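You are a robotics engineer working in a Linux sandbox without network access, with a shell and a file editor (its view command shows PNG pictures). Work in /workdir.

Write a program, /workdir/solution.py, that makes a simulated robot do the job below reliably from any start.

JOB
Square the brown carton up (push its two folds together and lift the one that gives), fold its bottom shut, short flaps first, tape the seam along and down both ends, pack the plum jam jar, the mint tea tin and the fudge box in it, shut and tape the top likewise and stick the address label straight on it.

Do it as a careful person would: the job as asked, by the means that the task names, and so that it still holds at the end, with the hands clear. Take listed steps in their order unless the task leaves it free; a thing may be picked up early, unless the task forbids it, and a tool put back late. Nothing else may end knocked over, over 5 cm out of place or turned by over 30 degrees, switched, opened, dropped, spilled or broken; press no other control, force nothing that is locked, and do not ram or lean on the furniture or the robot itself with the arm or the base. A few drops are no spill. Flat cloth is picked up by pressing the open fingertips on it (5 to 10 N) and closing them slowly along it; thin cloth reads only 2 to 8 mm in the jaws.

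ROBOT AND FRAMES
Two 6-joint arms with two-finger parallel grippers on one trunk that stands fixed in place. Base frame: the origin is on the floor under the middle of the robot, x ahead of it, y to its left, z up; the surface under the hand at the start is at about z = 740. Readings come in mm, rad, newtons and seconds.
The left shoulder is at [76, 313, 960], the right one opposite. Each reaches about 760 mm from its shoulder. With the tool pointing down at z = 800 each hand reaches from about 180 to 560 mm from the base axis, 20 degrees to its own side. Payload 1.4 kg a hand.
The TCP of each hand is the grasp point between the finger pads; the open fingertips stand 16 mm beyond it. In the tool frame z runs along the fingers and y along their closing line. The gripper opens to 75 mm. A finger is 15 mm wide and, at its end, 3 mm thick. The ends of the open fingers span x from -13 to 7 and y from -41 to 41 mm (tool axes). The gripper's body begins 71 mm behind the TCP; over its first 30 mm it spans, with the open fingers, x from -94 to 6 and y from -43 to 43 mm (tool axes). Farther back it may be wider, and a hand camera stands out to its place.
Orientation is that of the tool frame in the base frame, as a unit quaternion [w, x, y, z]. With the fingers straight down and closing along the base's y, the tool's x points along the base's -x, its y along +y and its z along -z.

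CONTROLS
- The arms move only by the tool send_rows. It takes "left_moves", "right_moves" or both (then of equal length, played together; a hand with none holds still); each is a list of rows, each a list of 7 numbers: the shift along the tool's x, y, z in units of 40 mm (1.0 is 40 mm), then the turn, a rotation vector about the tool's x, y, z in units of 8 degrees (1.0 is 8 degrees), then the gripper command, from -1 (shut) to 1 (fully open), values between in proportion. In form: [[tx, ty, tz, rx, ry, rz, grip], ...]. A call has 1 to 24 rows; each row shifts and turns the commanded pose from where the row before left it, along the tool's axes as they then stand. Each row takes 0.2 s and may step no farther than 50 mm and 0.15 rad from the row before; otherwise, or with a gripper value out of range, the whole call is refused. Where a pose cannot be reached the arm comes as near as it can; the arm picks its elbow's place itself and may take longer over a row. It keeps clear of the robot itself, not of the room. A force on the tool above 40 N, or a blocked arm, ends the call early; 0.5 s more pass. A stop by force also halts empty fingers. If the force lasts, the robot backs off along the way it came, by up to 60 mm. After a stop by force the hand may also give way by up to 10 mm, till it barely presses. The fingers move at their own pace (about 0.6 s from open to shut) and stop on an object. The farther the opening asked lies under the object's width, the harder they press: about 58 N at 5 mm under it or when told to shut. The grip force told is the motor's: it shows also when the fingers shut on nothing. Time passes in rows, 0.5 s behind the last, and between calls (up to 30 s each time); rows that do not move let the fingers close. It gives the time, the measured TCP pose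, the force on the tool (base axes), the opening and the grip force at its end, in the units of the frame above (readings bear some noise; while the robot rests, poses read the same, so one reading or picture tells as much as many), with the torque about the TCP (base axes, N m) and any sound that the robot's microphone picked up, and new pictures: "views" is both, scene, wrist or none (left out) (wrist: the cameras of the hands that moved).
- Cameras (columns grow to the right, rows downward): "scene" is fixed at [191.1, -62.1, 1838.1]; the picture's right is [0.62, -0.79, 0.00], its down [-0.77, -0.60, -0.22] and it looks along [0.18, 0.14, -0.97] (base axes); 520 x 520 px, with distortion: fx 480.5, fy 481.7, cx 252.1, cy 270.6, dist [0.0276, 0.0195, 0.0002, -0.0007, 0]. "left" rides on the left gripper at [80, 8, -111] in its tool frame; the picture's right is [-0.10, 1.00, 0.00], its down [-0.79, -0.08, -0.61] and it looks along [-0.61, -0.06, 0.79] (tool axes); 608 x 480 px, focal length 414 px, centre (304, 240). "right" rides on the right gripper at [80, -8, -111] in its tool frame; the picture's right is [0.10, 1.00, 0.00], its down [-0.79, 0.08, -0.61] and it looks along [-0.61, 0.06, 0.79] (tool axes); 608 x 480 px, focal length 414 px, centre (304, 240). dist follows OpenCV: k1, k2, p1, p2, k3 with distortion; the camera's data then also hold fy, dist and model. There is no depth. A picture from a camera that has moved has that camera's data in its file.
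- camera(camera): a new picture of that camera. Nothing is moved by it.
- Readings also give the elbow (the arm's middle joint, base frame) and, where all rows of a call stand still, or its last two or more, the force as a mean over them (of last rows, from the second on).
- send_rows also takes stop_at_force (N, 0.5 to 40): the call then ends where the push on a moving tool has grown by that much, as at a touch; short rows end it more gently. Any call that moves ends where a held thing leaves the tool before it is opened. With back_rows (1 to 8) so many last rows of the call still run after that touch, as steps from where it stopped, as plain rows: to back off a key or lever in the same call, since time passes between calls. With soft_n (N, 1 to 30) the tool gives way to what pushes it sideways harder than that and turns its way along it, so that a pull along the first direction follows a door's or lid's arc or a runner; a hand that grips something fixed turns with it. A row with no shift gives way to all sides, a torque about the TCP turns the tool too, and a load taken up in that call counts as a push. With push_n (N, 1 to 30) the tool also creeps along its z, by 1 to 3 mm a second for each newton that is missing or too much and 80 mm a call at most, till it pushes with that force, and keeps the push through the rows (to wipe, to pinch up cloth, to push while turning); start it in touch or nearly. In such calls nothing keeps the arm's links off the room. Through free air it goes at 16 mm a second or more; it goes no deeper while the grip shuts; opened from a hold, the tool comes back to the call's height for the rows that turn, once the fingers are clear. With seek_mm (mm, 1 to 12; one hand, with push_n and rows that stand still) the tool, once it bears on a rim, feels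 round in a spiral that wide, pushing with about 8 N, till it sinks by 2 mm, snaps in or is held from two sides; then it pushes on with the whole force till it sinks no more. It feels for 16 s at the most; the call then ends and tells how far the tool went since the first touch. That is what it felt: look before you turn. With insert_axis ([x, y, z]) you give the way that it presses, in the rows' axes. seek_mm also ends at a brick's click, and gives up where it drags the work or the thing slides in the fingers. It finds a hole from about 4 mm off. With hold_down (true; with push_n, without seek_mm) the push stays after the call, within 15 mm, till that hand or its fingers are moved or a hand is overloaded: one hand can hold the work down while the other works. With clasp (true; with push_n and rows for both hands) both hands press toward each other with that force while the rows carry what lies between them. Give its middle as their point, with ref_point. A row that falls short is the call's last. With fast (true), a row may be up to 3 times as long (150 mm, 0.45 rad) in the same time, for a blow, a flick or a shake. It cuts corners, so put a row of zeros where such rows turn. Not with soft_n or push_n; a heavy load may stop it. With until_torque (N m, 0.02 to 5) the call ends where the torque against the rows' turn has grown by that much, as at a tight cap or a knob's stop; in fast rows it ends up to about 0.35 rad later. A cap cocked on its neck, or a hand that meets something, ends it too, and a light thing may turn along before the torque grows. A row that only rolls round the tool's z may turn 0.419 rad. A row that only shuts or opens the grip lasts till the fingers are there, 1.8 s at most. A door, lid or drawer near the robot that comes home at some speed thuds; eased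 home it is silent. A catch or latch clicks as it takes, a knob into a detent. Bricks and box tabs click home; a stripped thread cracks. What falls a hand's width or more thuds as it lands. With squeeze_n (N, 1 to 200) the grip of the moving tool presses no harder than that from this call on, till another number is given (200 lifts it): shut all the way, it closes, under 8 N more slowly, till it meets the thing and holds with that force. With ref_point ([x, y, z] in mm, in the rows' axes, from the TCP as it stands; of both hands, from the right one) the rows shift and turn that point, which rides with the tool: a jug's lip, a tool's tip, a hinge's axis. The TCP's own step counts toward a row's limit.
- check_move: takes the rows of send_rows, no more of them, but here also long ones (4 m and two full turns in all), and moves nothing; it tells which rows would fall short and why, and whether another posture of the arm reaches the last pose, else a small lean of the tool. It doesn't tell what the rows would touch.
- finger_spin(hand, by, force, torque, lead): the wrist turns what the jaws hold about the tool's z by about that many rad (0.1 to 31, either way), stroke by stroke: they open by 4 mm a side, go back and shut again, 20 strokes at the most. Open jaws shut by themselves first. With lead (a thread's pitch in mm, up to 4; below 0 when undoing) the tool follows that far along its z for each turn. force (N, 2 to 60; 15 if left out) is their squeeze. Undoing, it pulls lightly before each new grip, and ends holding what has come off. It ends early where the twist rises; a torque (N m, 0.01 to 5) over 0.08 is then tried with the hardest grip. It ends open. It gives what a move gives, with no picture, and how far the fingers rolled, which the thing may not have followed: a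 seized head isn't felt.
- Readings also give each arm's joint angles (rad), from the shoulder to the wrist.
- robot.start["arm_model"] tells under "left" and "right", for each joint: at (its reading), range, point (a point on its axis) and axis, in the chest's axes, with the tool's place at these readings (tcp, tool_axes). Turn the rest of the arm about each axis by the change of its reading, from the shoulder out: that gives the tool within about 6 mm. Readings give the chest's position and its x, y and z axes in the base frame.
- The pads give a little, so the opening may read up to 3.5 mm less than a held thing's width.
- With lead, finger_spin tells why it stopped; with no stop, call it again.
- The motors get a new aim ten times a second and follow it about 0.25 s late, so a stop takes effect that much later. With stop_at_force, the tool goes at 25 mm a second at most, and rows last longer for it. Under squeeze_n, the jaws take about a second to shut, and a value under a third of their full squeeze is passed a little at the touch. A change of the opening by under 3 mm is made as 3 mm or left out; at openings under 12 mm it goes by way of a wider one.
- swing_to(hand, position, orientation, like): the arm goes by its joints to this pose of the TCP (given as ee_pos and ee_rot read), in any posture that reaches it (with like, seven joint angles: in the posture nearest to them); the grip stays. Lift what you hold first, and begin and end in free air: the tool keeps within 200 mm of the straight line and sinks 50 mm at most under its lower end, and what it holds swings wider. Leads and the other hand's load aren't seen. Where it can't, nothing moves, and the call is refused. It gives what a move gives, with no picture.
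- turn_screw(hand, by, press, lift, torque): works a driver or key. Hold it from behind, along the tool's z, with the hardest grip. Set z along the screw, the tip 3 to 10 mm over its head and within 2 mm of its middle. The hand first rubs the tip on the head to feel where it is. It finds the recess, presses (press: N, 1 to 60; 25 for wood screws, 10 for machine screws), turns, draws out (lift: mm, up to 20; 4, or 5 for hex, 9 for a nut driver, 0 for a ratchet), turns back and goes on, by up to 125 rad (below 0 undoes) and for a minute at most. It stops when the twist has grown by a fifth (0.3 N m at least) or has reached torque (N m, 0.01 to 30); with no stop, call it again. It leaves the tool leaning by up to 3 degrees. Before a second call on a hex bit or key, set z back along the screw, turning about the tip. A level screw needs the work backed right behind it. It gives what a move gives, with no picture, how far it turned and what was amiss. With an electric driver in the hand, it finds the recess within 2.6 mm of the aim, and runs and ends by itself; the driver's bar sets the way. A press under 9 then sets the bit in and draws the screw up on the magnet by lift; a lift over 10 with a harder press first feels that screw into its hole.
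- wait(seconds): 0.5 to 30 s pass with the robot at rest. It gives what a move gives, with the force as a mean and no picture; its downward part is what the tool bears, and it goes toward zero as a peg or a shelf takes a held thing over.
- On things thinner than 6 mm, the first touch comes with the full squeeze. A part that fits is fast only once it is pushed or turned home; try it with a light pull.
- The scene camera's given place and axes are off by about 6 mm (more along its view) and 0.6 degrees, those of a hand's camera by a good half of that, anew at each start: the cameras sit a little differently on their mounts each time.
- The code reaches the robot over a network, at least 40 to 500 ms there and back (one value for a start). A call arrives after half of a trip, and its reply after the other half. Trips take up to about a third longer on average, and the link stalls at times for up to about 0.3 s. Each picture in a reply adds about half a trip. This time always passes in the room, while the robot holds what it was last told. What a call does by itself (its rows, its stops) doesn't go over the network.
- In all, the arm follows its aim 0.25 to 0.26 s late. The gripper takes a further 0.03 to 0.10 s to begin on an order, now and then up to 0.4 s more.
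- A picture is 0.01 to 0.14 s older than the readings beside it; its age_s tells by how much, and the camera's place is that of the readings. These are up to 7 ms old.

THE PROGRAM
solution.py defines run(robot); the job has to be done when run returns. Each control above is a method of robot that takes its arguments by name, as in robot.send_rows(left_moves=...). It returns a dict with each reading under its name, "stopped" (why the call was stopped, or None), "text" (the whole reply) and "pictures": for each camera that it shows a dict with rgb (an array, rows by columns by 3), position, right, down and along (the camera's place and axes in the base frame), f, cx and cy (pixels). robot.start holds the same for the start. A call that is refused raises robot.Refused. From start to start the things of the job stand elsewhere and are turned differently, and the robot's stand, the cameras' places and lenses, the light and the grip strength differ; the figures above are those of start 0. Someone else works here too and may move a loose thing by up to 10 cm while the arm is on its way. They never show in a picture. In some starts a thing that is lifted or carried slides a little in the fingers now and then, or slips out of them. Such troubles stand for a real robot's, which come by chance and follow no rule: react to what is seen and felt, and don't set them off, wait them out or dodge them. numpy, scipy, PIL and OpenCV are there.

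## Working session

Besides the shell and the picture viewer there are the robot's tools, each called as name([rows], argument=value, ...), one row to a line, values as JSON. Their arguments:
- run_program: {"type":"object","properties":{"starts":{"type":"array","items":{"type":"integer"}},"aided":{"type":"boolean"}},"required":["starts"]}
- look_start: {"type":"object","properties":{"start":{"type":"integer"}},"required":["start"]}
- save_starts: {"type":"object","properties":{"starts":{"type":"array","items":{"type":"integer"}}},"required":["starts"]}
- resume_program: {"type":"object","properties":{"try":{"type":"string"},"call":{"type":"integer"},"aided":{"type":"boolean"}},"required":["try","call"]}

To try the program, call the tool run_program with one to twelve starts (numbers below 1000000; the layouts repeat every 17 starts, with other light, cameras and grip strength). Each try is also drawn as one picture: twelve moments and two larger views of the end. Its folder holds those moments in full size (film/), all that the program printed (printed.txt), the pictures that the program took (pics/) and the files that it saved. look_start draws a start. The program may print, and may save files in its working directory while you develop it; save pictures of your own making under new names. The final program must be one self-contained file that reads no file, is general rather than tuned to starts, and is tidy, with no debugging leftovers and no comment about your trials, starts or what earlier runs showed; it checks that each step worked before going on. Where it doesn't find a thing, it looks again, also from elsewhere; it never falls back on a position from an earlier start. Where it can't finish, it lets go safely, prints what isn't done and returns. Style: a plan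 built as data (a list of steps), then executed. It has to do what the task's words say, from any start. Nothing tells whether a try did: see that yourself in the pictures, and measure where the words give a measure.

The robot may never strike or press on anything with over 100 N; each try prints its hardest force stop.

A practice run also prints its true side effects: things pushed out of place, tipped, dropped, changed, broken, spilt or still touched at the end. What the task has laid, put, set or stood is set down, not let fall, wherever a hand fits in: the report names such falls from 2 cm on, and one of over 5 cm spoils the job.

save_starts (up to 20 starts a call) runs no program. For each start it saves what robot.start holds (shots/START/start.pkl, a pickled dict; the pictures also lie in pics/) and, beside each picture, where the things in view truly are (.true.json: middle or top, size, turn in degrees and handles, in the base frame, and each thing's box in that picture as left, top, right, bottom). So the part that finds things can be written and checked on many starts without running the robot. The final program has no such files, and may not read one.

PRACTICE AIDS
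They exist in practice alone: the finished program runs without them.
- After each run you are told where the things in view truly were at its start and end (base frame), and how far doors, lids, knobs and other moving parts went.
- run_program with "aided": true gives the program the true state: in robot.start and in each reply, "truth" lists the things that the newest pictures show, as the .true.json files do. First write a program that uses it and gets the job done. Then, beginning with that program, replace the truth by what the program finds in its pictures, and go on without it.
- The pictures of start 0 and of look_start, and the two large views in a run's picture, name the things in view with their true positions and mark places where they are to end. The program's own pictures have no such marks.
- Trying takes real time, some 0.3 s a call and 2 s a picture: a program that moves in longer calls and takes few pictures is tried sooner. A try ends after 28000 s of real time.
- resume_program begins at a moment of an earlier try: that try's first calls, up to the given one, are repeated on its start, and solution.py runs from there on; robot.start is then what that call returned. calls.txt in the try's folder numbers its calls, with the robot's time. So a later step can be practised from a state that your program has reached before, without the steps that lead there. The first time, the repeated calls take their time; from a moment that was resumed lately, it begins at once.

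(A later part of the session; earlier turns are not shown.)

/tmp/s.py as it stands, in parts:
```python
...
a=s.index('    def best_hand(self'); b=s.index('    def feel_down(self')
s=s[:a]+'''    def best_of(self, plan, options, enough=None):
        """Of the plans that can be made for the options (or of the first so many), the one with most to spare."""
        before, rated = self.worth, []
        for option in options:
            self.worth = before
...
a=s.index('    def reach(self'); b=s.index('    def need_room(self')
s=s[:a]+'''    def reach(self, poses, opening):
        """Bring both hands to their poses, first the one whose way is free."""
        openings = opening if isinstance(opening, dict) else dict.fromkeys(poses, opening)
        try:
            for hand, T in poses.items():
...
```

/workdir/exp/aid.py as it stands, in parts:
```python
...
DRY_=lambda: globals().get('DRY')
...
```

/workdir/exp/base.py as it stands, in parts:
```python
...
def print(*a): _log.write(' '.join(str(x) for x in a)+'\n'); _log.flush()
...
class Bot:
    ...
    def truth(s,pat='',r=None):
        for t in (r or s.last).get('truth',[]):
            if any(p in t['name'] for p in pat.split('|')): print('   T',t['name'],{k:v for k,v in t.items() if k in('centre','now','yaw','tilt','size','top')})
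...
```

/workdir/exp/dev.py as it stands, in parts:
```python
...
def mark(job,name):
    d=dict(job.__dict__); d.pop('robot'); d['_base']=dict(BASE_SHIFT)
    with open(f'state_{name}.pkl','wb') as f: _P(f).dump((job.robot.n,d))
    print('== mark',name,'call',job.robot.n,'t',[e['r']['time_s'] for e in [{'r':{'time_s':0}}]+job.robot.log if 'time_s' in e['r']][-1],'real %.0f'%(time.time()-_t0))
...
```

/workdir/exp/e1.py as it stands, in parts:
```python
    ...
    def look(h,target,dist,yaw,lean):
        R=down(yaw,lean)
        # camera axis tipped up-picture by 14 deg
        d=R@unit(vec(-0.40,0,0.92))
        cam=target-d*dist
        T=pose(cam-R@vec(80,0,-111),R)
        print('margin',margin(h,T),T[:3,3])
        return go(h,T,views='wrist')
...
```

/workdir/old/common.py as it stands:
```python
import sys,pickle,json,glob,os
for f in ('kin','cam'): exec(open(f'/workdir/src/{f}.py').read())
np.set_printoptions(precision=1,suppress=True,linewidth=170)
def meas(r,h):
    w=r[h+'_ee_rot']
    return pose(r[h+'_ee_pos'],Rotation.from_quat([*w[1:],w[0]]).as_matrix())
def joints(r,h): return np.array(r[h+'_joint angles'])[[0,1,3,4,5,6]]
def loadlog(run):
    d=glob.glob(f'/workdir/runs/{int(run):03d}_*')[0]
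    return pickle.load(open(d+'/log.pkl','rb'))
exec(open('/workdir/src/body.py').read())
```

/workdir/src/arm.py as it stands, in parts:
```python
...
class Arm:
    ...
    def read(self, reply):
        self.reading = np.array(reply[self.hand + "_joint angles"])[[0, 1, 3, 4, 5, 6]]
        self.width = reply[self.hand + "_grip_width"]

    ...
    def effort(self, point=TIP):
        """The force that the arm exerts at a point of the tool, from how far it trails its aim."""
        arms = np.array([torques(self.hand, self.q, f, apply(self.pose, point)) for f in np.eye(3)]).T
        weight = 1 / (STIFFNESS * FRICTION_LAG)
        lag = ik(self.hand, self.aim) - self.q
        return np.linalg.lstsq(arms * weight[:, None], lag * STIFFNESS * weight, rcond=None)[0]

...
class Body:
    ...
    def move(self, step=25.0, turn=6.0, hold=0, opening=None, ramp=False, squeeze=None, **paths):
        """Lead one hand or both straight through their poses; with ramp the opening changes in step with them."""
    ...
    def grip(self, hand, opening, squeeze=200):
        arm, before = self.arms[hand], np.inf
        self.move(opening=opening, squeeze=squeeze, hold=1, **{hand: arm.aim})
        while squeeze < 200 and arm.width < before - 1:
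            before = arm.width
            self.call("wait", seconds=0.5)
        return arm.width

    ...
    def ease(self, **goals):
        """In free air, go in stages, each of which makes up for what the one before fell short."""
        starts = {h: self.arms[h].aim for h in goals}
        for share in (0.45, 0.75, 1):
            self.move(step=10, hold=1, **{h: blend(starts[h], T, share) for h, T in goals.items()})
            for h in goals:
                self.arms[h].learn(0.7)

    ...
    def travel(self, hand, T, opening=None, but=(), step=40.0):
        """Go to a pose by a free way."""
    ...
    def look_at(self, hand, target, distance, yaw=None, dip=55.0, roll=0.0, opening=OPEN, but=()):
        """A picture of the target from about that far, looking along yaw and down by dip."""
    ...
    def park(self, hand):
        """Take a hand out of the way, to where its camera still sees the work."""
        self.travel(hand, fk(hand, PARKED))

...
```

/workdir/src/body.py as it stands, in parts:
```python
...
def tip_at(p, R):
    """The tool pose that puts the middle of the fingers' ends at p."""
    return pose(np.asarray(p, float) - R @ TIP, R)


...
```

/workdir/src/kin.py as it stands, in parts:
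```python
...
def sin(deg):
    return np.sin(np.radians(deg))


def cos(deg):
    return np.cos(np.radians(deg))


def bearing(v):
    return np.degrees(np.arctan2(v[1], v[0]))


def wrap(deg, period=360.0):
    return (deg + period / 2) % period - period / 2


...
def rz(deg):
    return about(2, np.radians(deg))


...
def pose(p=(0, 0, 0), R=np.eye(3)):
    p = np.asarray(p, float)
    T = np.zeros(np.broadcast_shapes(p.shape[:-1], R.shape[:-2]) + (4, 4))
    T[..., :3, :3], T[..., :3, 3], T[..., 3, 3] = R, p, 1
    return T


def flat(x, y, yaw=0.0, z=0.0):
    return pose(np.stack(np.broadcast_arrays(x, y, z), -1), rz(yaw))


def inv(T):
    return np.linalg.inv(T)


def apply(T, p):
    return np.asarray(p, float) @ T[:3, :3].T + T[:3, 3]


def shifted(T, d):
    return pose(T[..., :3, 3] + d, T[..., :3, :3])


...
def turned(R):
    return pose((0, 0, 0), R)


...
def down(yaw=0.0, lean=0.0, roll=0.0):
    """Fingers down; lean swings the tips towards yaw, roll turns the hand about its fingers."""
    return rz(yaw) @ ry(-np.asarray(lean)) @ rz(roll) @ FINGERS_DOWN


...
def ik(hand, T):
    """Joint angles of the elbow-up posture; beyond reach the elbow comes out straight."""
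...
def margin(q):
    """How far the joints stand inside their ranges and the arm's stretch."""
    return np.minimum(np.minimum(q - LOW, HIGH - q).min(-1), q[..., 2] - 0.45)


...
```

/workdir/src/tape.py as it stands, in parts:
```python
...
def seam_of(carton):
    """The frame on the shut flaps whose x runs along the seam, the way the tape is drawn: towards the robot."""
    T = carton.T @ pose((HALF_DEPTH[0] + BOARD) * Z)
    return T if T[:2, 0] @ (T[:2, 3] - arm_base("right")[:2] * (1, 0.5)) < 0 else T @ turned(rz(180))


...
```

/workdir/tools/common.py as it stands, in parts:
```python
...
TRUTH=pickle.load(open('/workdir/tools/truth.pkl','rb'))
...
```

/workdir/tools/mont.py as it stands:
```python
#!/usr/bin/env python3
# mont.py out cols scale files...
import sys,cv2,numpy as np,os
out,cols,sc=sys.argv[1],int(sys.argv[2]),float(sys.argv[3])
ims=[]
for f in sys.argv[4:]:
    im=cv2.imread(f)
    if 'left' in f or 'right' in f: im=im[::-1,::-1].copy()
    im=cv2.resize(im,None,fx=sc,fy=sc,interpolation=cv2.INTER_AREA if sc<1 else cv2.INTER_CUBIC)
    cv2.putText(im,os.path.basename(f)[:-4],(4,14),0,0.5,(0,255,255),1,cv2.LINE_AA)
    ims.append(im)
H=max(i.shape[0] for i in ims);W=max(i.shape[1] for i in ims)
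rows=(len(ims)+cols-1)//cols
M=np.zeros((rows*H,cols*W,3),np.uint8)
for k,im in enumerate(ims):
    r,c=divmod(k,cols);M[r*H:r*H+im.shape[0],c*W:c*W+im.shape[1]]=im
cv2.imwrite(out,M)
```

View /workdir/pics/m.png

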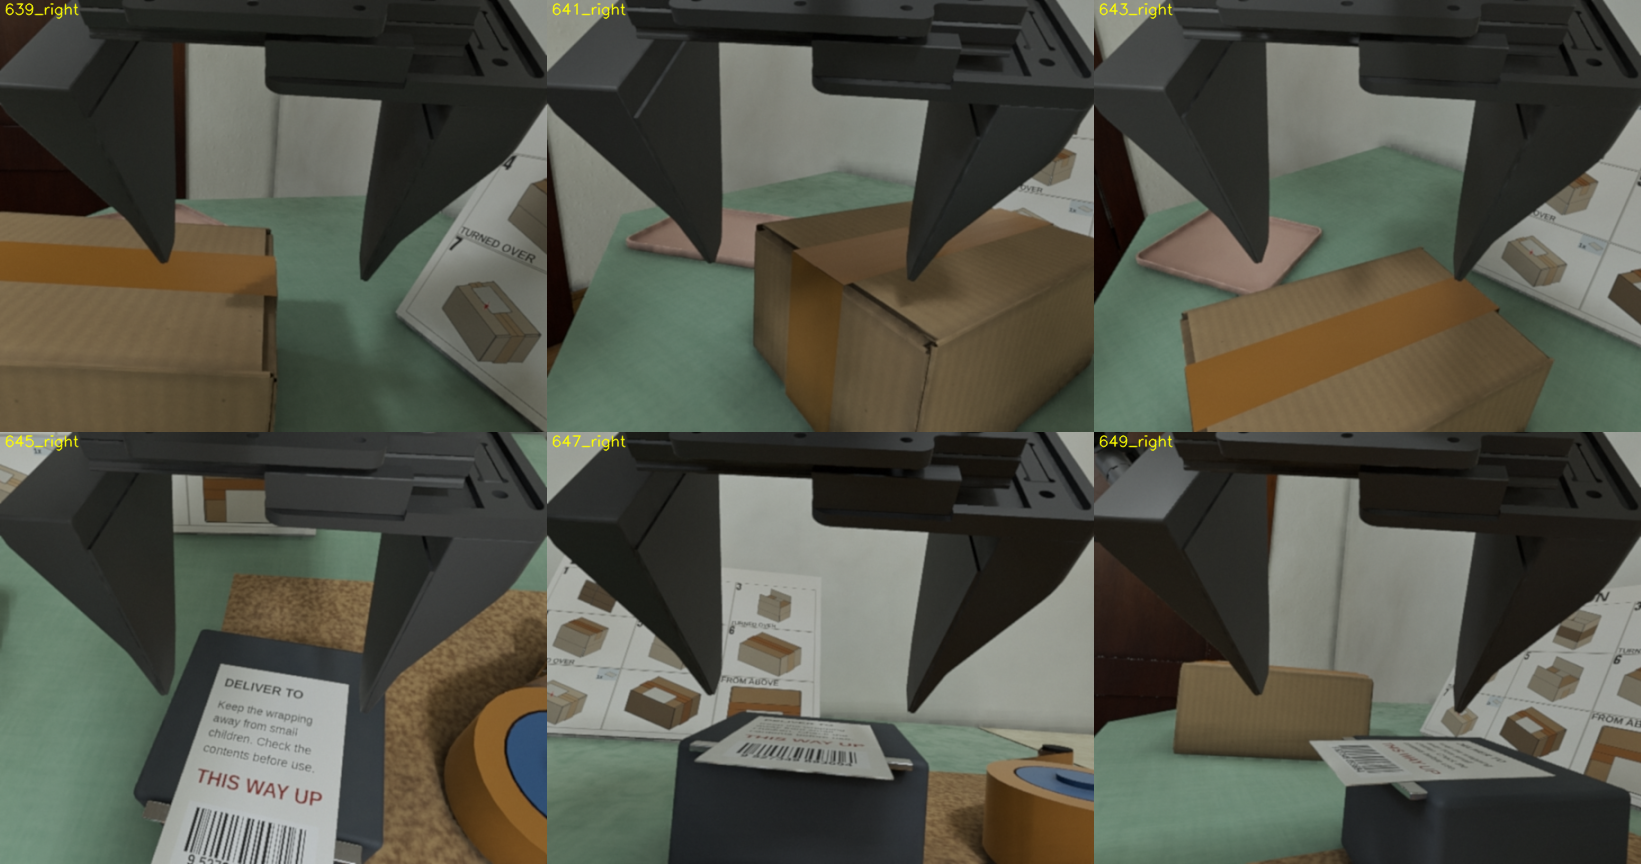

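View /workdir/runs/078_start10/film.png

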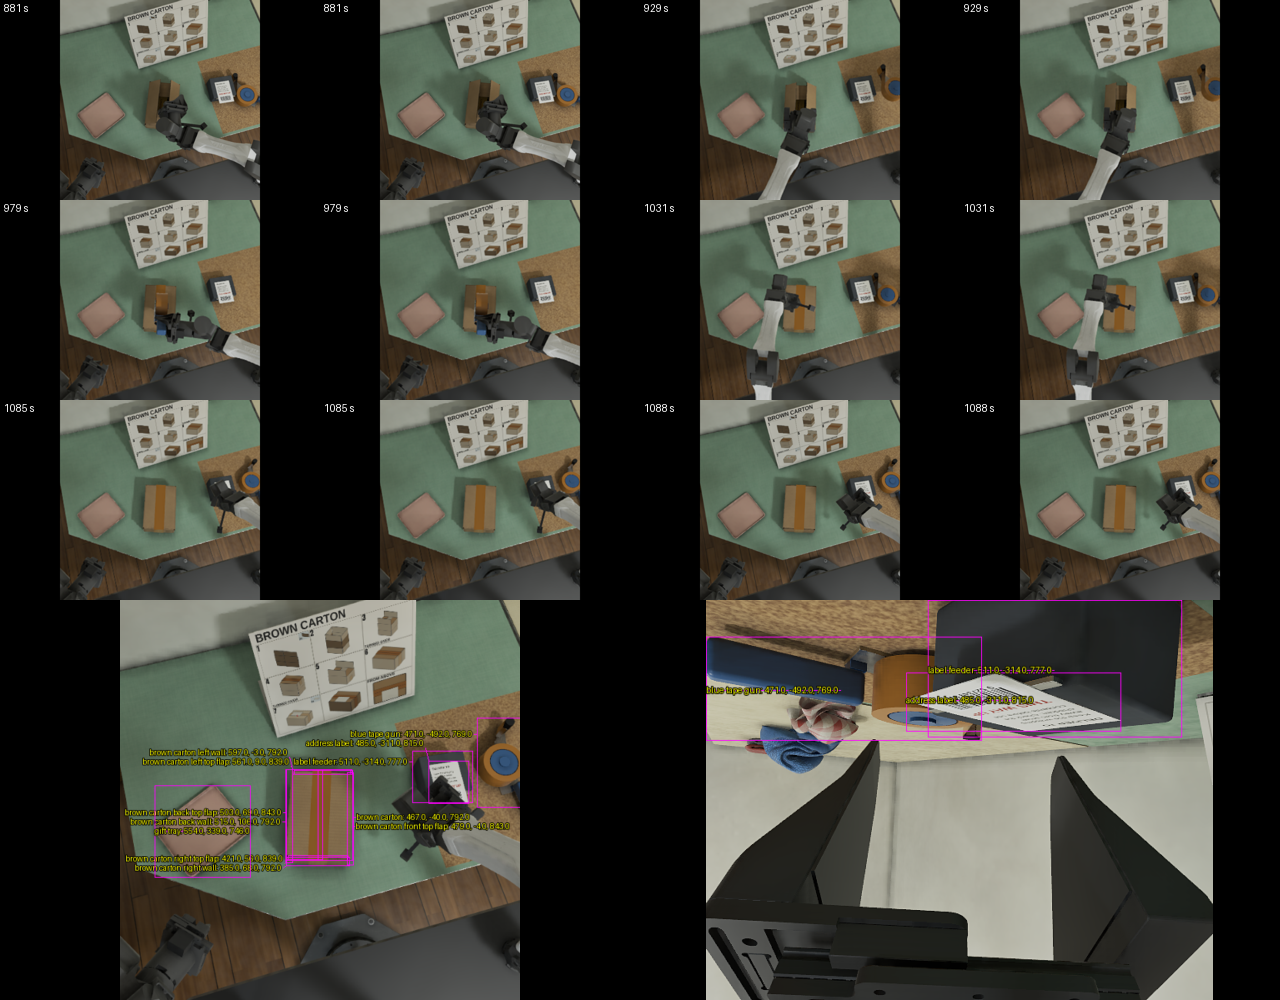

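View /workdir/pics/card.png

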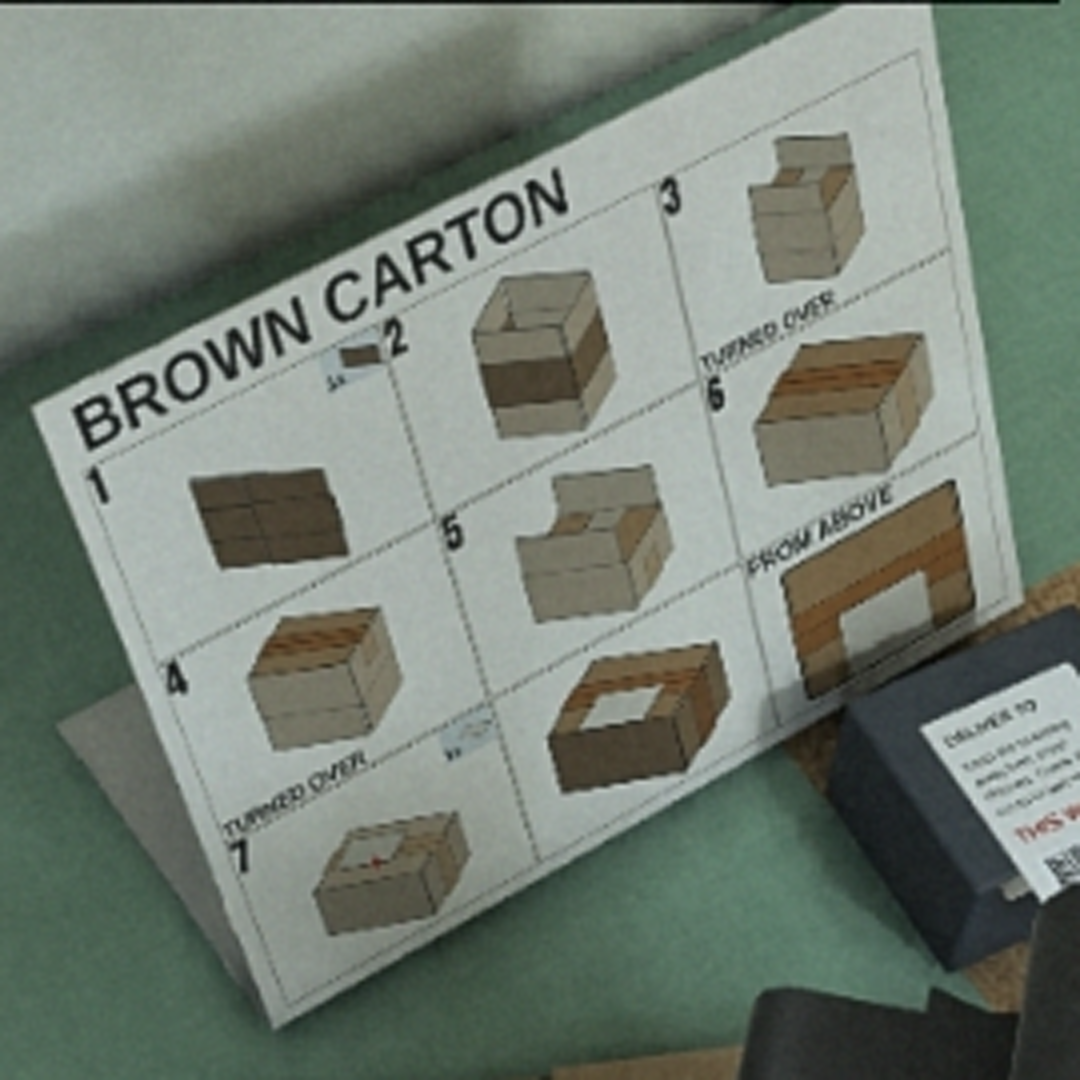

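```bash
cd /workdir; cat > /tmp/a.py <<'E'
exec(open('/workdir/tools/common.py').read())
for s in range(17):
    t=TRUTH[s]['address label']; L=flat(*t['centre'][:2],t['yaw']+90,815)@pose(-57*X)
    o=[]
    for side in (90,-90):
        ok=[d for d in range(0,61,5) if margin(ik('right',tip_at(apply(L,15*X),down(t['yaw']+90,90-d,side))))>0.15]
        o.append((ok[0],ok[-1]) if ok else None)
    print(s,L[:2,3],t['yaw']+90,o)
print('place')
for x,y,yaw in ((490,30,-19),(490,0,-20),(520,30,-20),(460,30,-20)):
  S=flat(x,y,yaw,846)
  for off in (-28,28):
    o=[]
    for side in (90,-90):
        ok=[d for d in range(0,71,5) if margin(ik('right',tip_at(apply(S,(-42,off,6)),down(yaw,90-d,side))))>0.15]
        o.append((ok[0],ok[-1]) if ok else None)
    print(x,y,yaw,off,o)
E
python3 /tmp/a.py; cat src/carton.py src/turn.py
```

```text
0 [ 461.2 -327.3] -16.0 [(25, 60), (25, 60)]
1 [ 413.7 -315.9] 9.0 [(30, 60), (25, 60)]
2 [ 466. -301.] 0.0 [(25, 60), (25, 60)]
3 [ 477.2 -303. ] -5.0 [(25, 60), (25, 60)]
4 [ 409.2 -268.9] 12.0 [(35, 60), (30, 60)]
5 [ 467. -255.] 0.0 [(25, 60), (25, 60)]
6 [ 478.4 -191.1] -7.0 [(15, 60), (25, 60)]
7 [ 502.6 -249.1] -8.0 [(20, 60), (20, 60)]
8 [ 480.2 -273. ] 5.0 [(25, 60), (25, 60)]
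9 [ 367. -255.] 0.0 [(40, 60), (45, 60)]
10 [ 428.3 -305. ] -6.0 [(25, 60), (30, 60)]
11 [  51.9 -484.1] -52.0 [None, (40, 60)]
12 [ 467.4 -243.1] -7.0 [(20, 60), (25, 60)]
13 [  18.7 -519.7] -45.0 [None, (30, 60)]
14 [ 405.7 -275.8] 14.0 [(35, 60), (30, 60)]
15 [ 348.4 -255.1] -7.0 [(40, 60), (50, 60)]
16 [ 403. -369.] 2.0 [(35, 60), (25, 60)]
place
490 30 -19 -28 [(10, 70), None]
490 30 -19 28 [(10, 40), None]
490 0 -20 -28 [(5, 70), None]
490 0 -20 28 [(10, 60), None]
520 30 -20 -28 [(0, 65), None]
520 30 -20 28 [(5, 30), (0, 0)]
460 30 -20 -28 [(10, 70), None]
460 30 -20 28 [(10, 50), None]

# ---------------------------------------------------------------- the carton's shape

LONG, SHORT, BOARD, FLAP = 220.0, 150.0, 3.5, 76.0
WALL_LENGTH = vec(LONG, SHORT, LONG, SHORT)
HALF_DEPTH = vec(50.5, 47.0, 50.5, 47.0)
LYING = np.column_stack([-Y, Z, -X])


def panel_frames(shear, flaps):
    """Frames of the four walls, then of the upper and the lower flaps: x along the hinge, y inward, z outward."""
    shear, flaps = np.asarray(shear, float)[..., None], np.asarray(flaps, float)
    across = vec(-1, 0, 1, 0) * SHORT / 2
    walls = flat(vec(0, 1, 0, -1) * LONG / 2 + across * cos(shear), across * sin(shear),
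                 vec(0, 0, 180, 180) + vec(0, 1, 0, 1) * shear)
    upper = walls @ pose(HALF_DEPTH[:, None] * Z, rx(-flaps[..., :4]))
    lower = walls @ turned(ry(180)) @ pose(HALF_DEPTH[:, None] * Z, rx(-flaps[..., 4:]))
    return np.concatenate(np.broadcast_arrays(walls, upper, lower), -3)


def lying_pose(place, shear):
    """The carton's frame when it lies on the wall whose middle is at place (x, y, yaw), its bottom to the robot."""
    offset = np.stack(np.broadcast_arrays(0.0, -SHORT / 2 * cos(shear), TABLE + BOARD + SHORT / 2 * sin(shear)), -1)
    return flat(*place) @ pose(offset, LYING)


class Carton:
    """Walls 0 and 2 are the long ones. Flaps 0 to 3 are at the end being worked on; 0 degrees is open, 90 shut."""

    def __init__(self, T, shear=90.0, flaps=(0,) * 8):
        self.T, self.shear, self.flaps = T, shear, np.array(flaps, float)

    @property
    def taped(self):
        return self.flaps[4:].min() > 60

    def frames(self):
        return self.T @ panel_frames(self.shear, self.flaps)

    def shapes(self, but=()):
        parts = [((0, -BOARD / 2, 0), (a, BOARD, 2 * h)) for a, h in zip(WALL_LENGTH, HALF_DEPTH)]
        parts += [((0, -BOARD / 2, FLAP / 2), (a - 2 * BOARD, BOARD, FLAP)) for a in np.tile(WALL_LENGTH, 2)]
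        return [Box(F @ pose(p), size) for k, (F, (p, size)) in enumerate(zip(self.frames(), parts)) if k not in but]

    def base(self):
        """Place (x, y, yaw) of the wall that the lying carton rests on."""
        return vec(*self.frames()[0, :2, 3], bearing(-self.T[:3, 2]))

# ---------------------------------------------------------------- turning the carton

CLAMP_DIP = 0.19  # fingers that point down more steeply slide on a wall
CLAMP_OPENING, CLAMP_FORCE, CARTON_WEIGHT, SLIDING_FRICTION = 50.0, 7.0, 1.5, 0.3


def upright(place, shut_below=False):
    """The frame of a carton that stands at place (x, y, yaw), on its open flaps or on its shut end."""
    return flat(*place, TABLE + (HALF_DEPTH[0] + BOARD if shut_below else FLAP_END))


def corners(carton):
    return np.vstack([apply(b.T, grid((-1, 1), (-1, 1), (-1, 1)).T * b.half) for b in carton.shapes()])


def tumbling(carton, goal, lifts):
    """The carton on its way to the goal, its lowest corner that high over the table."""
    way = [Carton(blend(carton.T, goal, s), carton.shear, carton.flaps) for s in np.linspace(0, 1, len(lifts))]
    for c, lift in zip(way, lifts):
        c.T = shifted(c.T, (TABLE + lift - corners(c)[:, 2].min()) * Z)
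    return way


def plan_standing_up(job, carton, place):
    way = tumbling(carton, upright(place), (0, 5, 15, 20, 20, 15, 0))
    for c in way[1:]:
        job.need_room(c.shapes(), 10)
    job.need_table(*corners(way[-1]))
    along, slant, side, first, last = grid((-35, 0, 35), range(-60, 61, 10), (0, 180), (-8, -16, -24), (-8, 0, 8, 14))
    cost = abs(along) / 100 + abs(slant) / 120 + abs(first) / 40 + abs(last) / 20
    grasp = pinches(along, slant, side)
    bends = np.outer((1, 0.6, 0.2, 0, 0, 0, 0), first) + np.outer((0, 0, 0, 0, 0.3, 0.7, 1), last)
    poses = [c.frames()[6] @ turned(rx(-b)) @ grasp for c, b in zip(way, bends)]
    poses[0] = pose((way[0].frames()[6] @ grasp)[:, :3, 3], poses[0][:, :3, :3])
    paths = np.stack([poses[0] @ pose(-60 * Z), *poses, poses[-1] @ pose(-60 * Z)], 1)
    walls = [c.shapes(but=(6,)) for c in (way[0], *way, way[-1])]
    return job.best_of(lambda hand: (hand, job.best(hand, paths, 40, cost, also=walls, but=("arm", "carton"))), zip(HANDS))


def stand_up(job, place):
    """Pinch the upper long flap of the bottom and stand the carton on its other end."""
    hand, path = plan_standing_up(job, job.carton, place)
    job.park(OTHER[hand])
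    job.travel(hand, path[0], 40)
    job.ease(**{hand: path[1]})
    job.grasp(hand, 1, 7, "the flap", path[0])
    job.move(step=14, turn=4, hold=1, **{hand: path[2:-1]})
    job.release(hand, 30, path[-1])


def plan_clamping(job, carton, goal, level, lift):
    """Both hands' ways as they clamp the long walls: one with open fingers turns the carton, the other is its pivot."""
    way = tumbling(carton, goal, lift * vec(0, 0.7, 1, 1, 1, 0.7, 0))
    for c in way[1:]:
        job.need_room(c.shapes(), 10)
    job.need_table(*(corners(way[-1]) * 0.7 + goal[:3, 3] * 0.3))
    stages, off = [way[0], *way, way[-1]], np.outer(np.r_[35, np.zeros(len(way)), 35], Z)
    shares, walls = np.r_[0, np.linspace(0, 1, len(way)), 1], [c.shapes() for c in stages]

    def faces(hand):
        out = -SIDE[hand] * np.sign(carton.T[1, 1]) * Y
        return np.array([c.T for c in stages]) @ pose(out * (SHORT / 2 + BOARD) + level * Z, axes_zx(out, X))

    def driving(hand):
        spin, *keys = grid(range(0, 360, 15), *[(-40, -26, -14, -7, 0, 7, 14, 26, 40)] * 3)
        tilts = np.array(keys).T @ [np.interp(shares, (0, 0.5, 1), k) for k in np.eye(3)]
        paths = faces(hand) @ touch_at(off, Z, rz(spin)[:, None] @ ry(tilts) @ FINGERS_DOWN)
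        cost = np.abs(tilts).max(1) / 90 + np.ptp(tilts, axis=1) / 120 + 30 * np.maximum(-paths[..., 2, 2].min(1) - CLAMP_DIP, 0)
        return job.best(hand, paths[cost < 4], CLAMP_OPENING, cost[cost < 4], also=walls, but=("arm", "carton"))

    def pivoting(hand):
        F = faces(hand)
        slant, dip, roll = grid(range(-48, 49, 6), (0, 5, 8, 11), range(-180, 180, 20))
        R = down(bearing(-F[:, :3, 2].mean(0)) + slant, 90 - dip, roll)
        paths = touch_at((F @ pose(off))[:, :3, 3], F[:, :3, 2], R[:, None])
        return job.best(hand, paths, 0, abs(slant) / 70 + dip / 60, also=walls, but=("arm", "carton"))

    def plan(driver):
        pivot = pivoting(OTHER[driver])
        return way[-1], driver, {driver: driving(driver), OTHER[driver]: pivot}

    return job.best_of(plan, zip(HANDS))


def clamp_and_carry(job, carton, driver, paths, drag):
    """Clamp the carton between the hands and lead it along the paths against a force of drag."""
    job.reach({h: P[0] for h, P in paths.items()}, {driver: CLAMP_OPENING, OTHER[driver]: 0})
    job.ease(**{h: blend(P[1], P[0], 0.15) for h, P in paths.items()})
    inward = {h: unit(carried(paths[OTHER[h]], TIP) - carried(paths[h], TIP)) for h in HANDS}
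    pressing = {h: loaded(h, P, CLAMP_FORCE * inward[h]) for h, P in paths.items()}
    leading = {h: loaded(h, P, CLAMP_FORCE * inward[h] + drag / 2) for h, P in paths.items()}
    job.move(step=6, hold=1, **{h: [paths[h][1], pressing[h][1]] for h in HANDS})
    job.move(step=12, turn=4, hold=1, **{h: [*leading[h][1:-1], shifted(pressing[h][-2], -4 * Z)] for h in HANDS})
    job.move(step=8, **{h: paths[h][-2:] for h in HANDS})
    job.expect(carton)


def plan_setting_down(job, carton, places):
    """From its end, the carton goes on to stand on its taped bottom."""
    options = [(flat(*place) @ turned(ry(180)), level) for place in places for level in (-34, -40)]
    return job.best_of(lambda goal, level: plan_clamping(job, carton, goal, level, 14), options, 3)


def turn_on_end(job, places):
    def plan(x, y, yaw, level):
        first = plan_clamping(job, job.carton, flat(x, y, yaw) @ turned(ry(90)), level, 14)
        plan_setting_down(job, first[0], places[:3])
        return first

    options = nearest(grid(range(440, 521, 20), range(-20, 61, 20), (-20, -10, 0), (-20, -34)).T, (480, 40, -10, -20))
    clamp_and_carry(job, *job.best_of(plan, options[:40], 3), CARTON_WEIGHT * Z)


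def turn_open_end_up(job, places):
    carton, driver, paths = plan_setting_down(job, job.carton, places)
    clamp_and_carry(job, Carton(carton.T @ turned(ry(180)), 90, np.roll(carton.flaps, 4)), driver, paths, CARTON_WEIGHT * Z)


def shift_carton(job, places, weight):
    """Slide the upright carton to the first of the places where it can be brought."""
    options = [(flat(*place), level) for place in places for level in (34, 20)]
    carton, driver, paths = job.best_of(lambda goal, level: plan_clamping(job, job.carton, goal, level, 0), options, 2)
    way = carton.T[:3, 3] - job.carton.T[:3, 3]
    clamp_and_carry(job, carton, driver, paths, SLIDING_FRICTION * weight * way / max(norm(way), 10))
```

```bash
cd /workdir; cat > exp/l1.py <<'E'
RESUME=('77','gunhome')
def labshow(job):
    if DRY_(): return
    t=truth(job,'scene').get('address label') or truth(job,'left').get('address label'); a=job.arms['right']
    if t: print('  ',job.robot.n,'label',t['centre'],t['size'],t['yaw'],t['tilt'],t['foot_top_z'],'in hand',apply(inv(a.pose),t['centre']),'tip',a.tip,'F',a.effort(),'w',a.width)
def main(job):
    job.park('left')
    L=flat(485,-311,-6,815)@pose(-57*X)
    job.look_at('left',apply(L,(10,0,20)),300,-80,20)
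    T=tip_at(apply(L,(14,0,0)),down(-6,55,90))
    job.travel('right',shifted(T,-50*L[:3,0]+20*Z),34)
    job.ease(right=T); labshow(job); job.look('left'); job.look('right')
    print(job.grip('right',0)); job.arms['right'].holds=True; labshow(job); job.look('left')
    for d in ((0,0,15),(0,0,35),(5,0,60),(10,0,90),(10,0,130)):
        job.move(step=8,hold=1,right=shifted(T,L[:3,:3]@d)); labshow(job); job.look('left')
    job.look('right')
    mark(job,'peeled')
E
tools/b exp/l1.py no 2>&1 | tail -8
```

```text
(no output)
```

resume_program(try="077_start10", call=579, aided=true)

```text
start 10: the program ran to its end; ended at 1085 s after 29 calls; force stops 0; side effects: pk label is still touched; picture: runs/079_start10/film.png
truly, at the start (base frame, mm): brown carton middle [449.0, 54.0, 742.0], turned -93.0 degrees; plum jam jar middle [568.0, 406.0, 778.0], turned -66.0 degrees; brown carton inside top [404.0, 57.0, 818.0], turned -93.0 degrees; mint tea tin middle [611.0, 310.0, 779.0], turned -66.0 degrees; fudge box middle [513.0, 320.0, 764.0], turned -64.0 degrees; address label middle [485.0, -311.0, 815.0], turned -96.0 degrees; brown carton back bottom flap middle [352.0, -91.0, 751.0], turned to 0.0 degrees (shut 90.0, open 0.0); brown carton back wall middle [441.0, -95.0, 751.0], turned to 178.0 degrees (shut 90.0, open 0.0); brown carton front bottom flap middle [360.0, 59.0, 742.0], turned to 0.0 degrees (shut 90.0, open 0.0); brown carton left bottom flap middle [366.0, 94.0, 748.0], turned to 0.0 degrees (shut 90.0, open 0.0); brown carton left wall middle [451.0, 89.0, 748.0], turned to 2.0 degrees (shut 90.0, open 0.0); brown carton back top flap middle [530.0, -100.0, 751.0], turned to 0.0 degrees (shut 90.0, open 0.0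); brown carton front top flap middle [538.0, 50.0, 742.0], turned to 0.0 degrees (shut 90.0, open 0.0); brown carton left top flap middle [536.0, 85.0, 748.0], turned to 0.0 degrees (shut 90.0, open 0.0); label feeder middle [511.0, -314.0, 777.0], turned -96.0 degrees
truly, at the end (base frame, mm): brown carton middle [467.0, -40.0, 792.0], turned 162.0 degrees; address label middle [478.0, -311.0, 911.0], turned -96.0 degrees; brown carton front top flap middle [479.0, -4.0, 843.0], turned to 90.3 degrees (shut 90.0, open 0.0); label feeder middle [511.0, -314.0, 777.0], turned -96.0 degrees; brown carton right top flap middle [421.0, 56.0, 839.0], turned to 90.0 degrees (shut 90.0, open 0.0); brown carton left top flap middle [561.0, 9.0, 839.0], turned to 90.0 degrees (shut 90.0, open 0.0); brown carton back top flap middle [503.0, 69.0, 843.0], turned to 90.3 degrees (shut 90.0, open 0.0); blue tape gun middle [471.0, -492.0, 769.0], turned 0.0 degrees; brown carton right wall middle [385.0, 68.0, 792.0], turned to 89.8 degrees (shut 90.0, open 0.0); brown carton left wall middle [597.0, -3.0, 792.0], turned to 89.8 degrees (shut 90.0, open 0.0); brown carton back wall middle [515.0, 106.0, 792.0], turned to 90.2 degrees (shut 90.0, open 0.0)
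truly, parts that move: brown carton back bottom flap turns from 90 (shut) to 0 (open) degrees: 0 at the start, 0 to 0 on the way, 0 at the end; brown carton back wall turns from 90 (shut) to 0 (open) degrees: 178 at the start, 90.2 to 178 on the way, 90.2 at the end; brown carton front bottom flap turns from 90 (shut) to 0 (open) degrees: 0 at the start, 0 to 0 on the way, 0 at the end; brown carton left bottom flap turns from 90 (shut) to 0 (open) degrees: 0 at the start, 0 to 0 on the way, 0 at the end; brown carton left wall turns from 90 (shut) to 0 (open) degrees: 2 at the start, 2 to 89.8 on the way, 89.8 at the end; brown carton back top flap turns from 90 (shut) to 0 (open) degrees: 0 at the start, 0 to 90.3 on the way, 90.3 at the end; brown carton front top flap turns from 90 (shut) to 0 (open) degrees: 0 at the start, 0 to 90.3 on the way, 90.3 at the end; brown carton left top flap turns from 90 (shut) to 0 (open) degrees: 0 at the start, 0 to 90 on the way, 90 at the end
```

```bash
cd /workdir; tools/o; tools/mont.py pics/m.png 4 0.7 $(ls runs/079_start10/pics/*_left.png runs/079_start10/pics/*_right.png | sort | tail -11)
```

```text
   587 label [485.0, -311.0, 815.0] [76.0, 114.0, 0.0] -96.0 0 [814.0, 816.0] in hand [ -3.1 -24.7  50.9] tip [ 442.5 -306.5  814.6] F [-0.2  0.  -0.2] w 33.8
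0.2
   591 label [491.0, -311.0, 825.0] [76.0, 114.0, 0.0] -96.0 0 [815.0, 835.0] in hand [ -1.6 -19.1  52.6] tip [ 450.2 -305.2  828.2] F [ 3.3 -1.  -4.3] w 0.2
   594 label [487.0, -311.0, 827.0] [76.0, 114.0, 0.0] -96.0 4 [815.0, 840.0] in hand [ -2.  -17.1  52.6] tip [ 447.4 -305.9  833.4] F [-0.6  0.4 -0.2] w 0.2
   597 label [481.0, -312.0, 836.0] [76.0, 114.0, 0.0] -96.0 21 [815.0, 857.0] in hand [ -1.1 -10.3  56. ] tip [ 442.7 -306.1  850.5] F [ 1.9 -0.4 -1.5] w 0.2
   600 label [480.0, -311.0, 848.0] [76.0, 114.0, 0.0] -96.0 36 [815.0, 880.0] in hand [-2.5  2.7 58.6] tip [ 446.9 -307.   874.7] F [ 0.  -0.  -0.1] w 0.2
   603 label [478.0, -311.0, 871.0] [76.0, 114.0, 0.0] -96.0 47 [832.0, 910.0] in hand [-2.4 12.7 56.8] tip [ 452.2 -307.6  904.9] F [-0.4  0.1  0.4] w 0.2
   606 label [478.0, -311.0, 911.0] [76.0, 114.0, 0.0] -96.0 47 [871.0, 950.0] in hand [-1.9 13.2 57. ] tip [ 452.3 -307.2  945.4] F [ 0.2 -0.1  0. ] w 0.2
== mark peeled call 608 t 1084.3 real 53
```

View /workdir/pics/m.png

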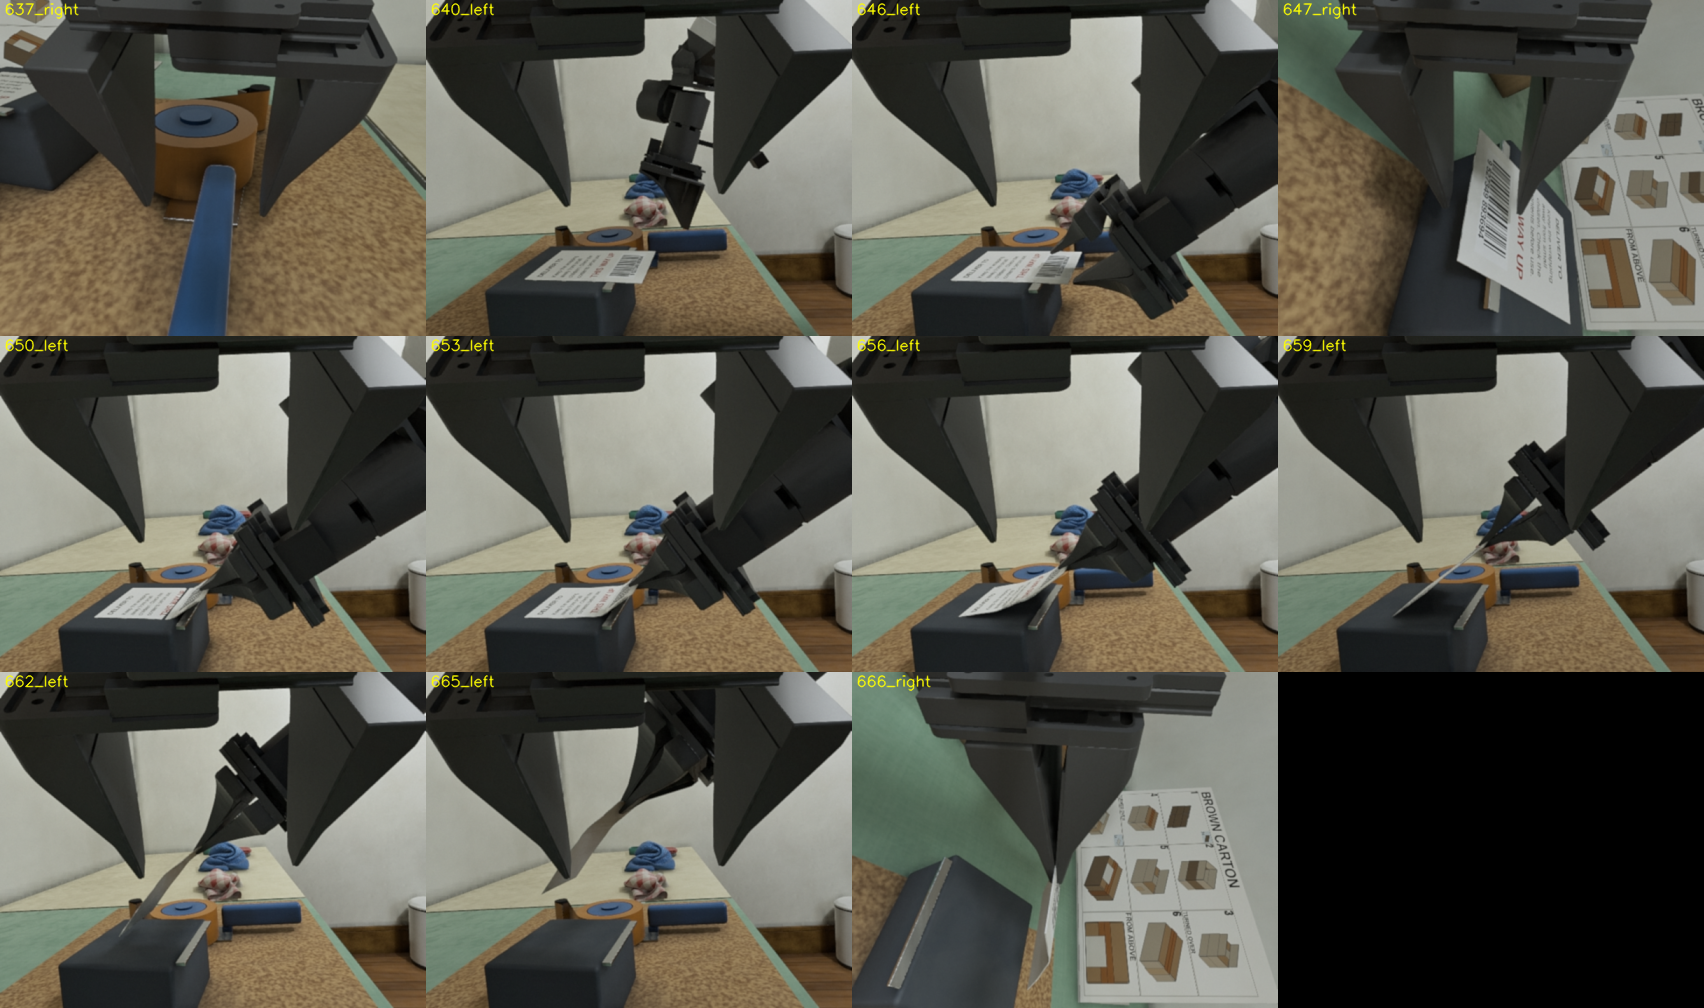

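```bash
cd /workdir; cat > exp/l2.py <<'E'
RESUME=('79','peeled')
def labshow(job):
    if DRY_(): return
    t=truth(job,'scene').get('address label') or truth(job,'left').get('address label'); a=job.arms['right']; S=seam_of(job.carton)@turned(rz(180))
    if t: print('  ',job.robot.n,'label',apply(inv(S),t['centre']),'yaw %.1f'%wrap(t['yaw']+90-bearing(S[:,0])),t['tilt'],t['foot_top_z'],'tip',apply(inv(S),a.tip),'F',a.effort(),'w',a.width)
def main(job):
    S=seam_of(job.carton)@turned(rz(180)); yaw=bearing(S[:,0]); F=S@pose((57,-26,0))
    job.park('left')
    R=down(yaw,55,90)
    at=lambda a,r=100:tip_at(apply(F,(-r*cos(a),0,r*sin(a))),R)
    job.arms['right'].load=np.array([(-3,y,z,8) for y,z in((5,30),(13,60),(20,90),(25,112))],float)
    job.travel('right',shifted(at(48),40*Z))
    job.look_at('left',apply(F,(-50,0,20)),260,-100,25)
    job.ease(right=shifted(at(48),8*Z)); labshow(job); job.look('left')
    for a in (46,34,22,12,5):
        job.move(step=6,hold=1,right=at(a)); labshow(job); job.look('left')
    mark(job,'laid')
    job.grip('right',10); labshow(job); job.look('left')
    job.move(step=6,hold=1,right=shifted(at(5),-20*S[:3,0]+3*Z)); labshow(job); job.look('left')
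    job.move(step=6,hold=1,right=shifted(at(5),-50*S[:3,0]+20*Z)); labshow(job); job.look('left')
    mark(job,'free')
E
tools/b exp/l2.py no 2>&1 | tail -8
```

```text
(no output)
```

resume_program(try="079_start10", call=608, aided=true)

```text
start 10: the program ran to its end; ended at 1112 s after 33 calls; force stops 0; side effects: none; picture: runs/080_start10/film.png
truly, at the start (base frame, mm): brown carton middle [449.0, 54.0, 742.0], turned -93.0 degrees; plum jam jar middle [568.0, 406.0, 778.0], turned -66.0 degrees; brown carton inside top [404.0, 57.0, 818.0], turned -93.0 degrees; mint tea tin middle [611.0, 310.0, 779.0], turned -66.0 degrees; fudge box middle [513.0, 320.0, 764.0], turned -64.0 degrees; address label middle [485.0, -311.0, 815.0], turned -96.0 degrees; brown carton back bottom flap middle [352.0, -91.0, 751.0], turned to 0.0 degrees (shut 90.0, open 0.0); brown carton back wall middle [441.0, -95.0, 751.0], turned to 178.0 degrees (shut 90.0, open 0.0); brown carton front bottom flap middle [360.0, 59.0, 742.0], turned to 0.0 degrees (shut 90.0, open 0.0); brown carton left bottom flap middle [366.0, 94.0, 748.0], turned to 0.0 degrees (shut 90.0, open 0.0); brown carton left wall middle [451.0, 89.0, 748.0], turned to 2.0 degrees (shut 90.0, open 0.0); brown carton back top flap middle [530.0, -100.0, 751.0], turned to 0.0 degrees (shut 90.0, open 0.0); brown carton front top flap middle [538.0, 50.0, 742.0], turned to 0.0 degrees (shut 90.0, open 0.0); brown carton left top flap middle [536.0, 85.0, 748.0], turned to 0.0 degrees (shut 90.0, open 0.0); label feeder middle [511.0, -314.0, 777.0], turned -96.0 degrees
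truly, at the end (base frame, mm): brown carton middle [466.0, -40.0, 792.0], turned 162.0 degrees; address label middle [484.0, 3.0, 845.0], turned -109.0 degrees; brown carton right top flap middle [421.0, 56.0, 839.0], turned to 90.0 degrees (shut 90.0, open 0.0); brown carton right wall middle [385.0, 68.0, 792.0], turned to 89.8 degrees (shut 90.0, open 0.0); brown carton front top flap middle [478.0, -4.0, 843.0], turned to 90.2 degrees (shut 90.0, open 0.0); brown carton back top flap middle [503.0, 70.0, 843.0], turned to 90.3 degrees (shut 90.0, open 0.0); brown carton right bottom flap middle [421.0, 56.0, 745.0], turned to 89.7 degrees (shut 90.0, open 0.0); brown carton back wall middle [515.0, 106.0, 792.0], turned to 90.2 degrees (shut 90.0, open 0.0); brown carton left top flap middle [560.0, 10.0, 839.0], turned to 90.0 degrees (shut 90.0, open 0.0); brown carton left wall middle [597.0, -2.0, 792.0], turned to 89.8 degrees (shut 90.0, open 0.0); gift tray middle [554.0, 339.0, 746.0], turned -66.0 degrees; label feeder middle [511.0, -314.0, 777.0], turned -96.0 degrees
truly, parts that move: brown carton back bottom flap turns from 90 (shut) to 0 (open) degrees: 0 at the start, 0 to 0 on the way, 0 at the end; brown carton back wall turns from 90 (shut) to 0 (open) degrees: 178 at the start, 90.2 to 178 on the way, 90.2 at the end; brown carton front bottom flap turns from 90 (shut) to 0 (open) degrees: 0 at the start, 0 to 0 on the way, 0 at the end; brown carton left bottom flap turns from 90 (shut) to 0 (open) degrees: 0 at the start, 0 to 0 on the way, 0 at the end; brown carton left wall turns from 90 (shut) to 0 (open) degrees: 2 at the start, 2 to 89.8 on the way, 89.8 at the end; brown carton back top flap turns from 90 (shut) to 0 (open) degrees: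 0 at the start, 0 to 90.3 on the way, 90.3 at the end; brown carton front top flap turns from 90 (shut) to 0 (open) degrees: 0 at the start, 0 to 90.3 on the way, 90.2 at the end; brown carton left top flap turns from 90 (shut) to 0 (open) degrees: 0 at the start, 0 to 90 on the way, 90 at the end
```

```bash
cd /workdir; tools/o; tools/mont.py pics/m.png 3 0.8 $(ls runs/080_start10/pics/*_left.png | sort | tail -9)
```

```text
   616 label [ 16.4 -26.8  48.4] yaw -0.5 46 [855.0, 933.0] tip [-10.5 -26.3  83. ] F [ 0.1 -0.3 -0.5] w 0.2
   619 label [ 15.8 -28.1  41.4] yaw -0.5 46 [848.0, 926.0] tip [-11.6 -26.7  76. ] F [ 0.1  0.1 -0.5] w 0.2
   622 label [ 13.  -32.2  30.4] yaw -0.5 35 [844.0, 908.0] tip [-23.4 -28.3  57.7] F [-1.1  0.3  0.6] w 0.2
   625 label [  8.5 -31.6  20.4] yaw -0.5 22 [844.0, 888.0] tip [-33.5 -28.3  37.7] F [-1.4  0.2  1. ] w 0.2
   628 label [  6.  -30.3  12.4] yaw -0.5 5 [844.0, 872.0] tip [-37.4 -27.6  21.6] F [-1.5  0.4  1. ] w 0.2
   631 label [  6.  -30.3   9.4] yaw -0.5 0 [844.0, 866.0] tip [-37.3 -27.4  15.9] F [-1.5  0.5  0. ] w 0.2
== mark laid call 632 t 1106.5 real 96
   634 label [  4.1 -30.9   6.4] yaw -0.5 0 [844.0, 860.0] tip [-38.1 -27.2  14.5] F [-1.7  0.1 -0.1] w 10.3
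   637 label [  2.8 -30.3  -0.6] yaw -0.5 0 [844.0, 845.0] tip [-59.8 -27.3  14.5] F [-0.8  0.5  0.6] w 10.3
   640 label [  2.8 -30.3  -0.6] yaw -0.5 0 [844.0, 845.0] tip [-90.3 -29.6  25.4] F [-1.5  0.4  1.4] w 10.3
== mark free call 641 t 1112.1 real 108
```

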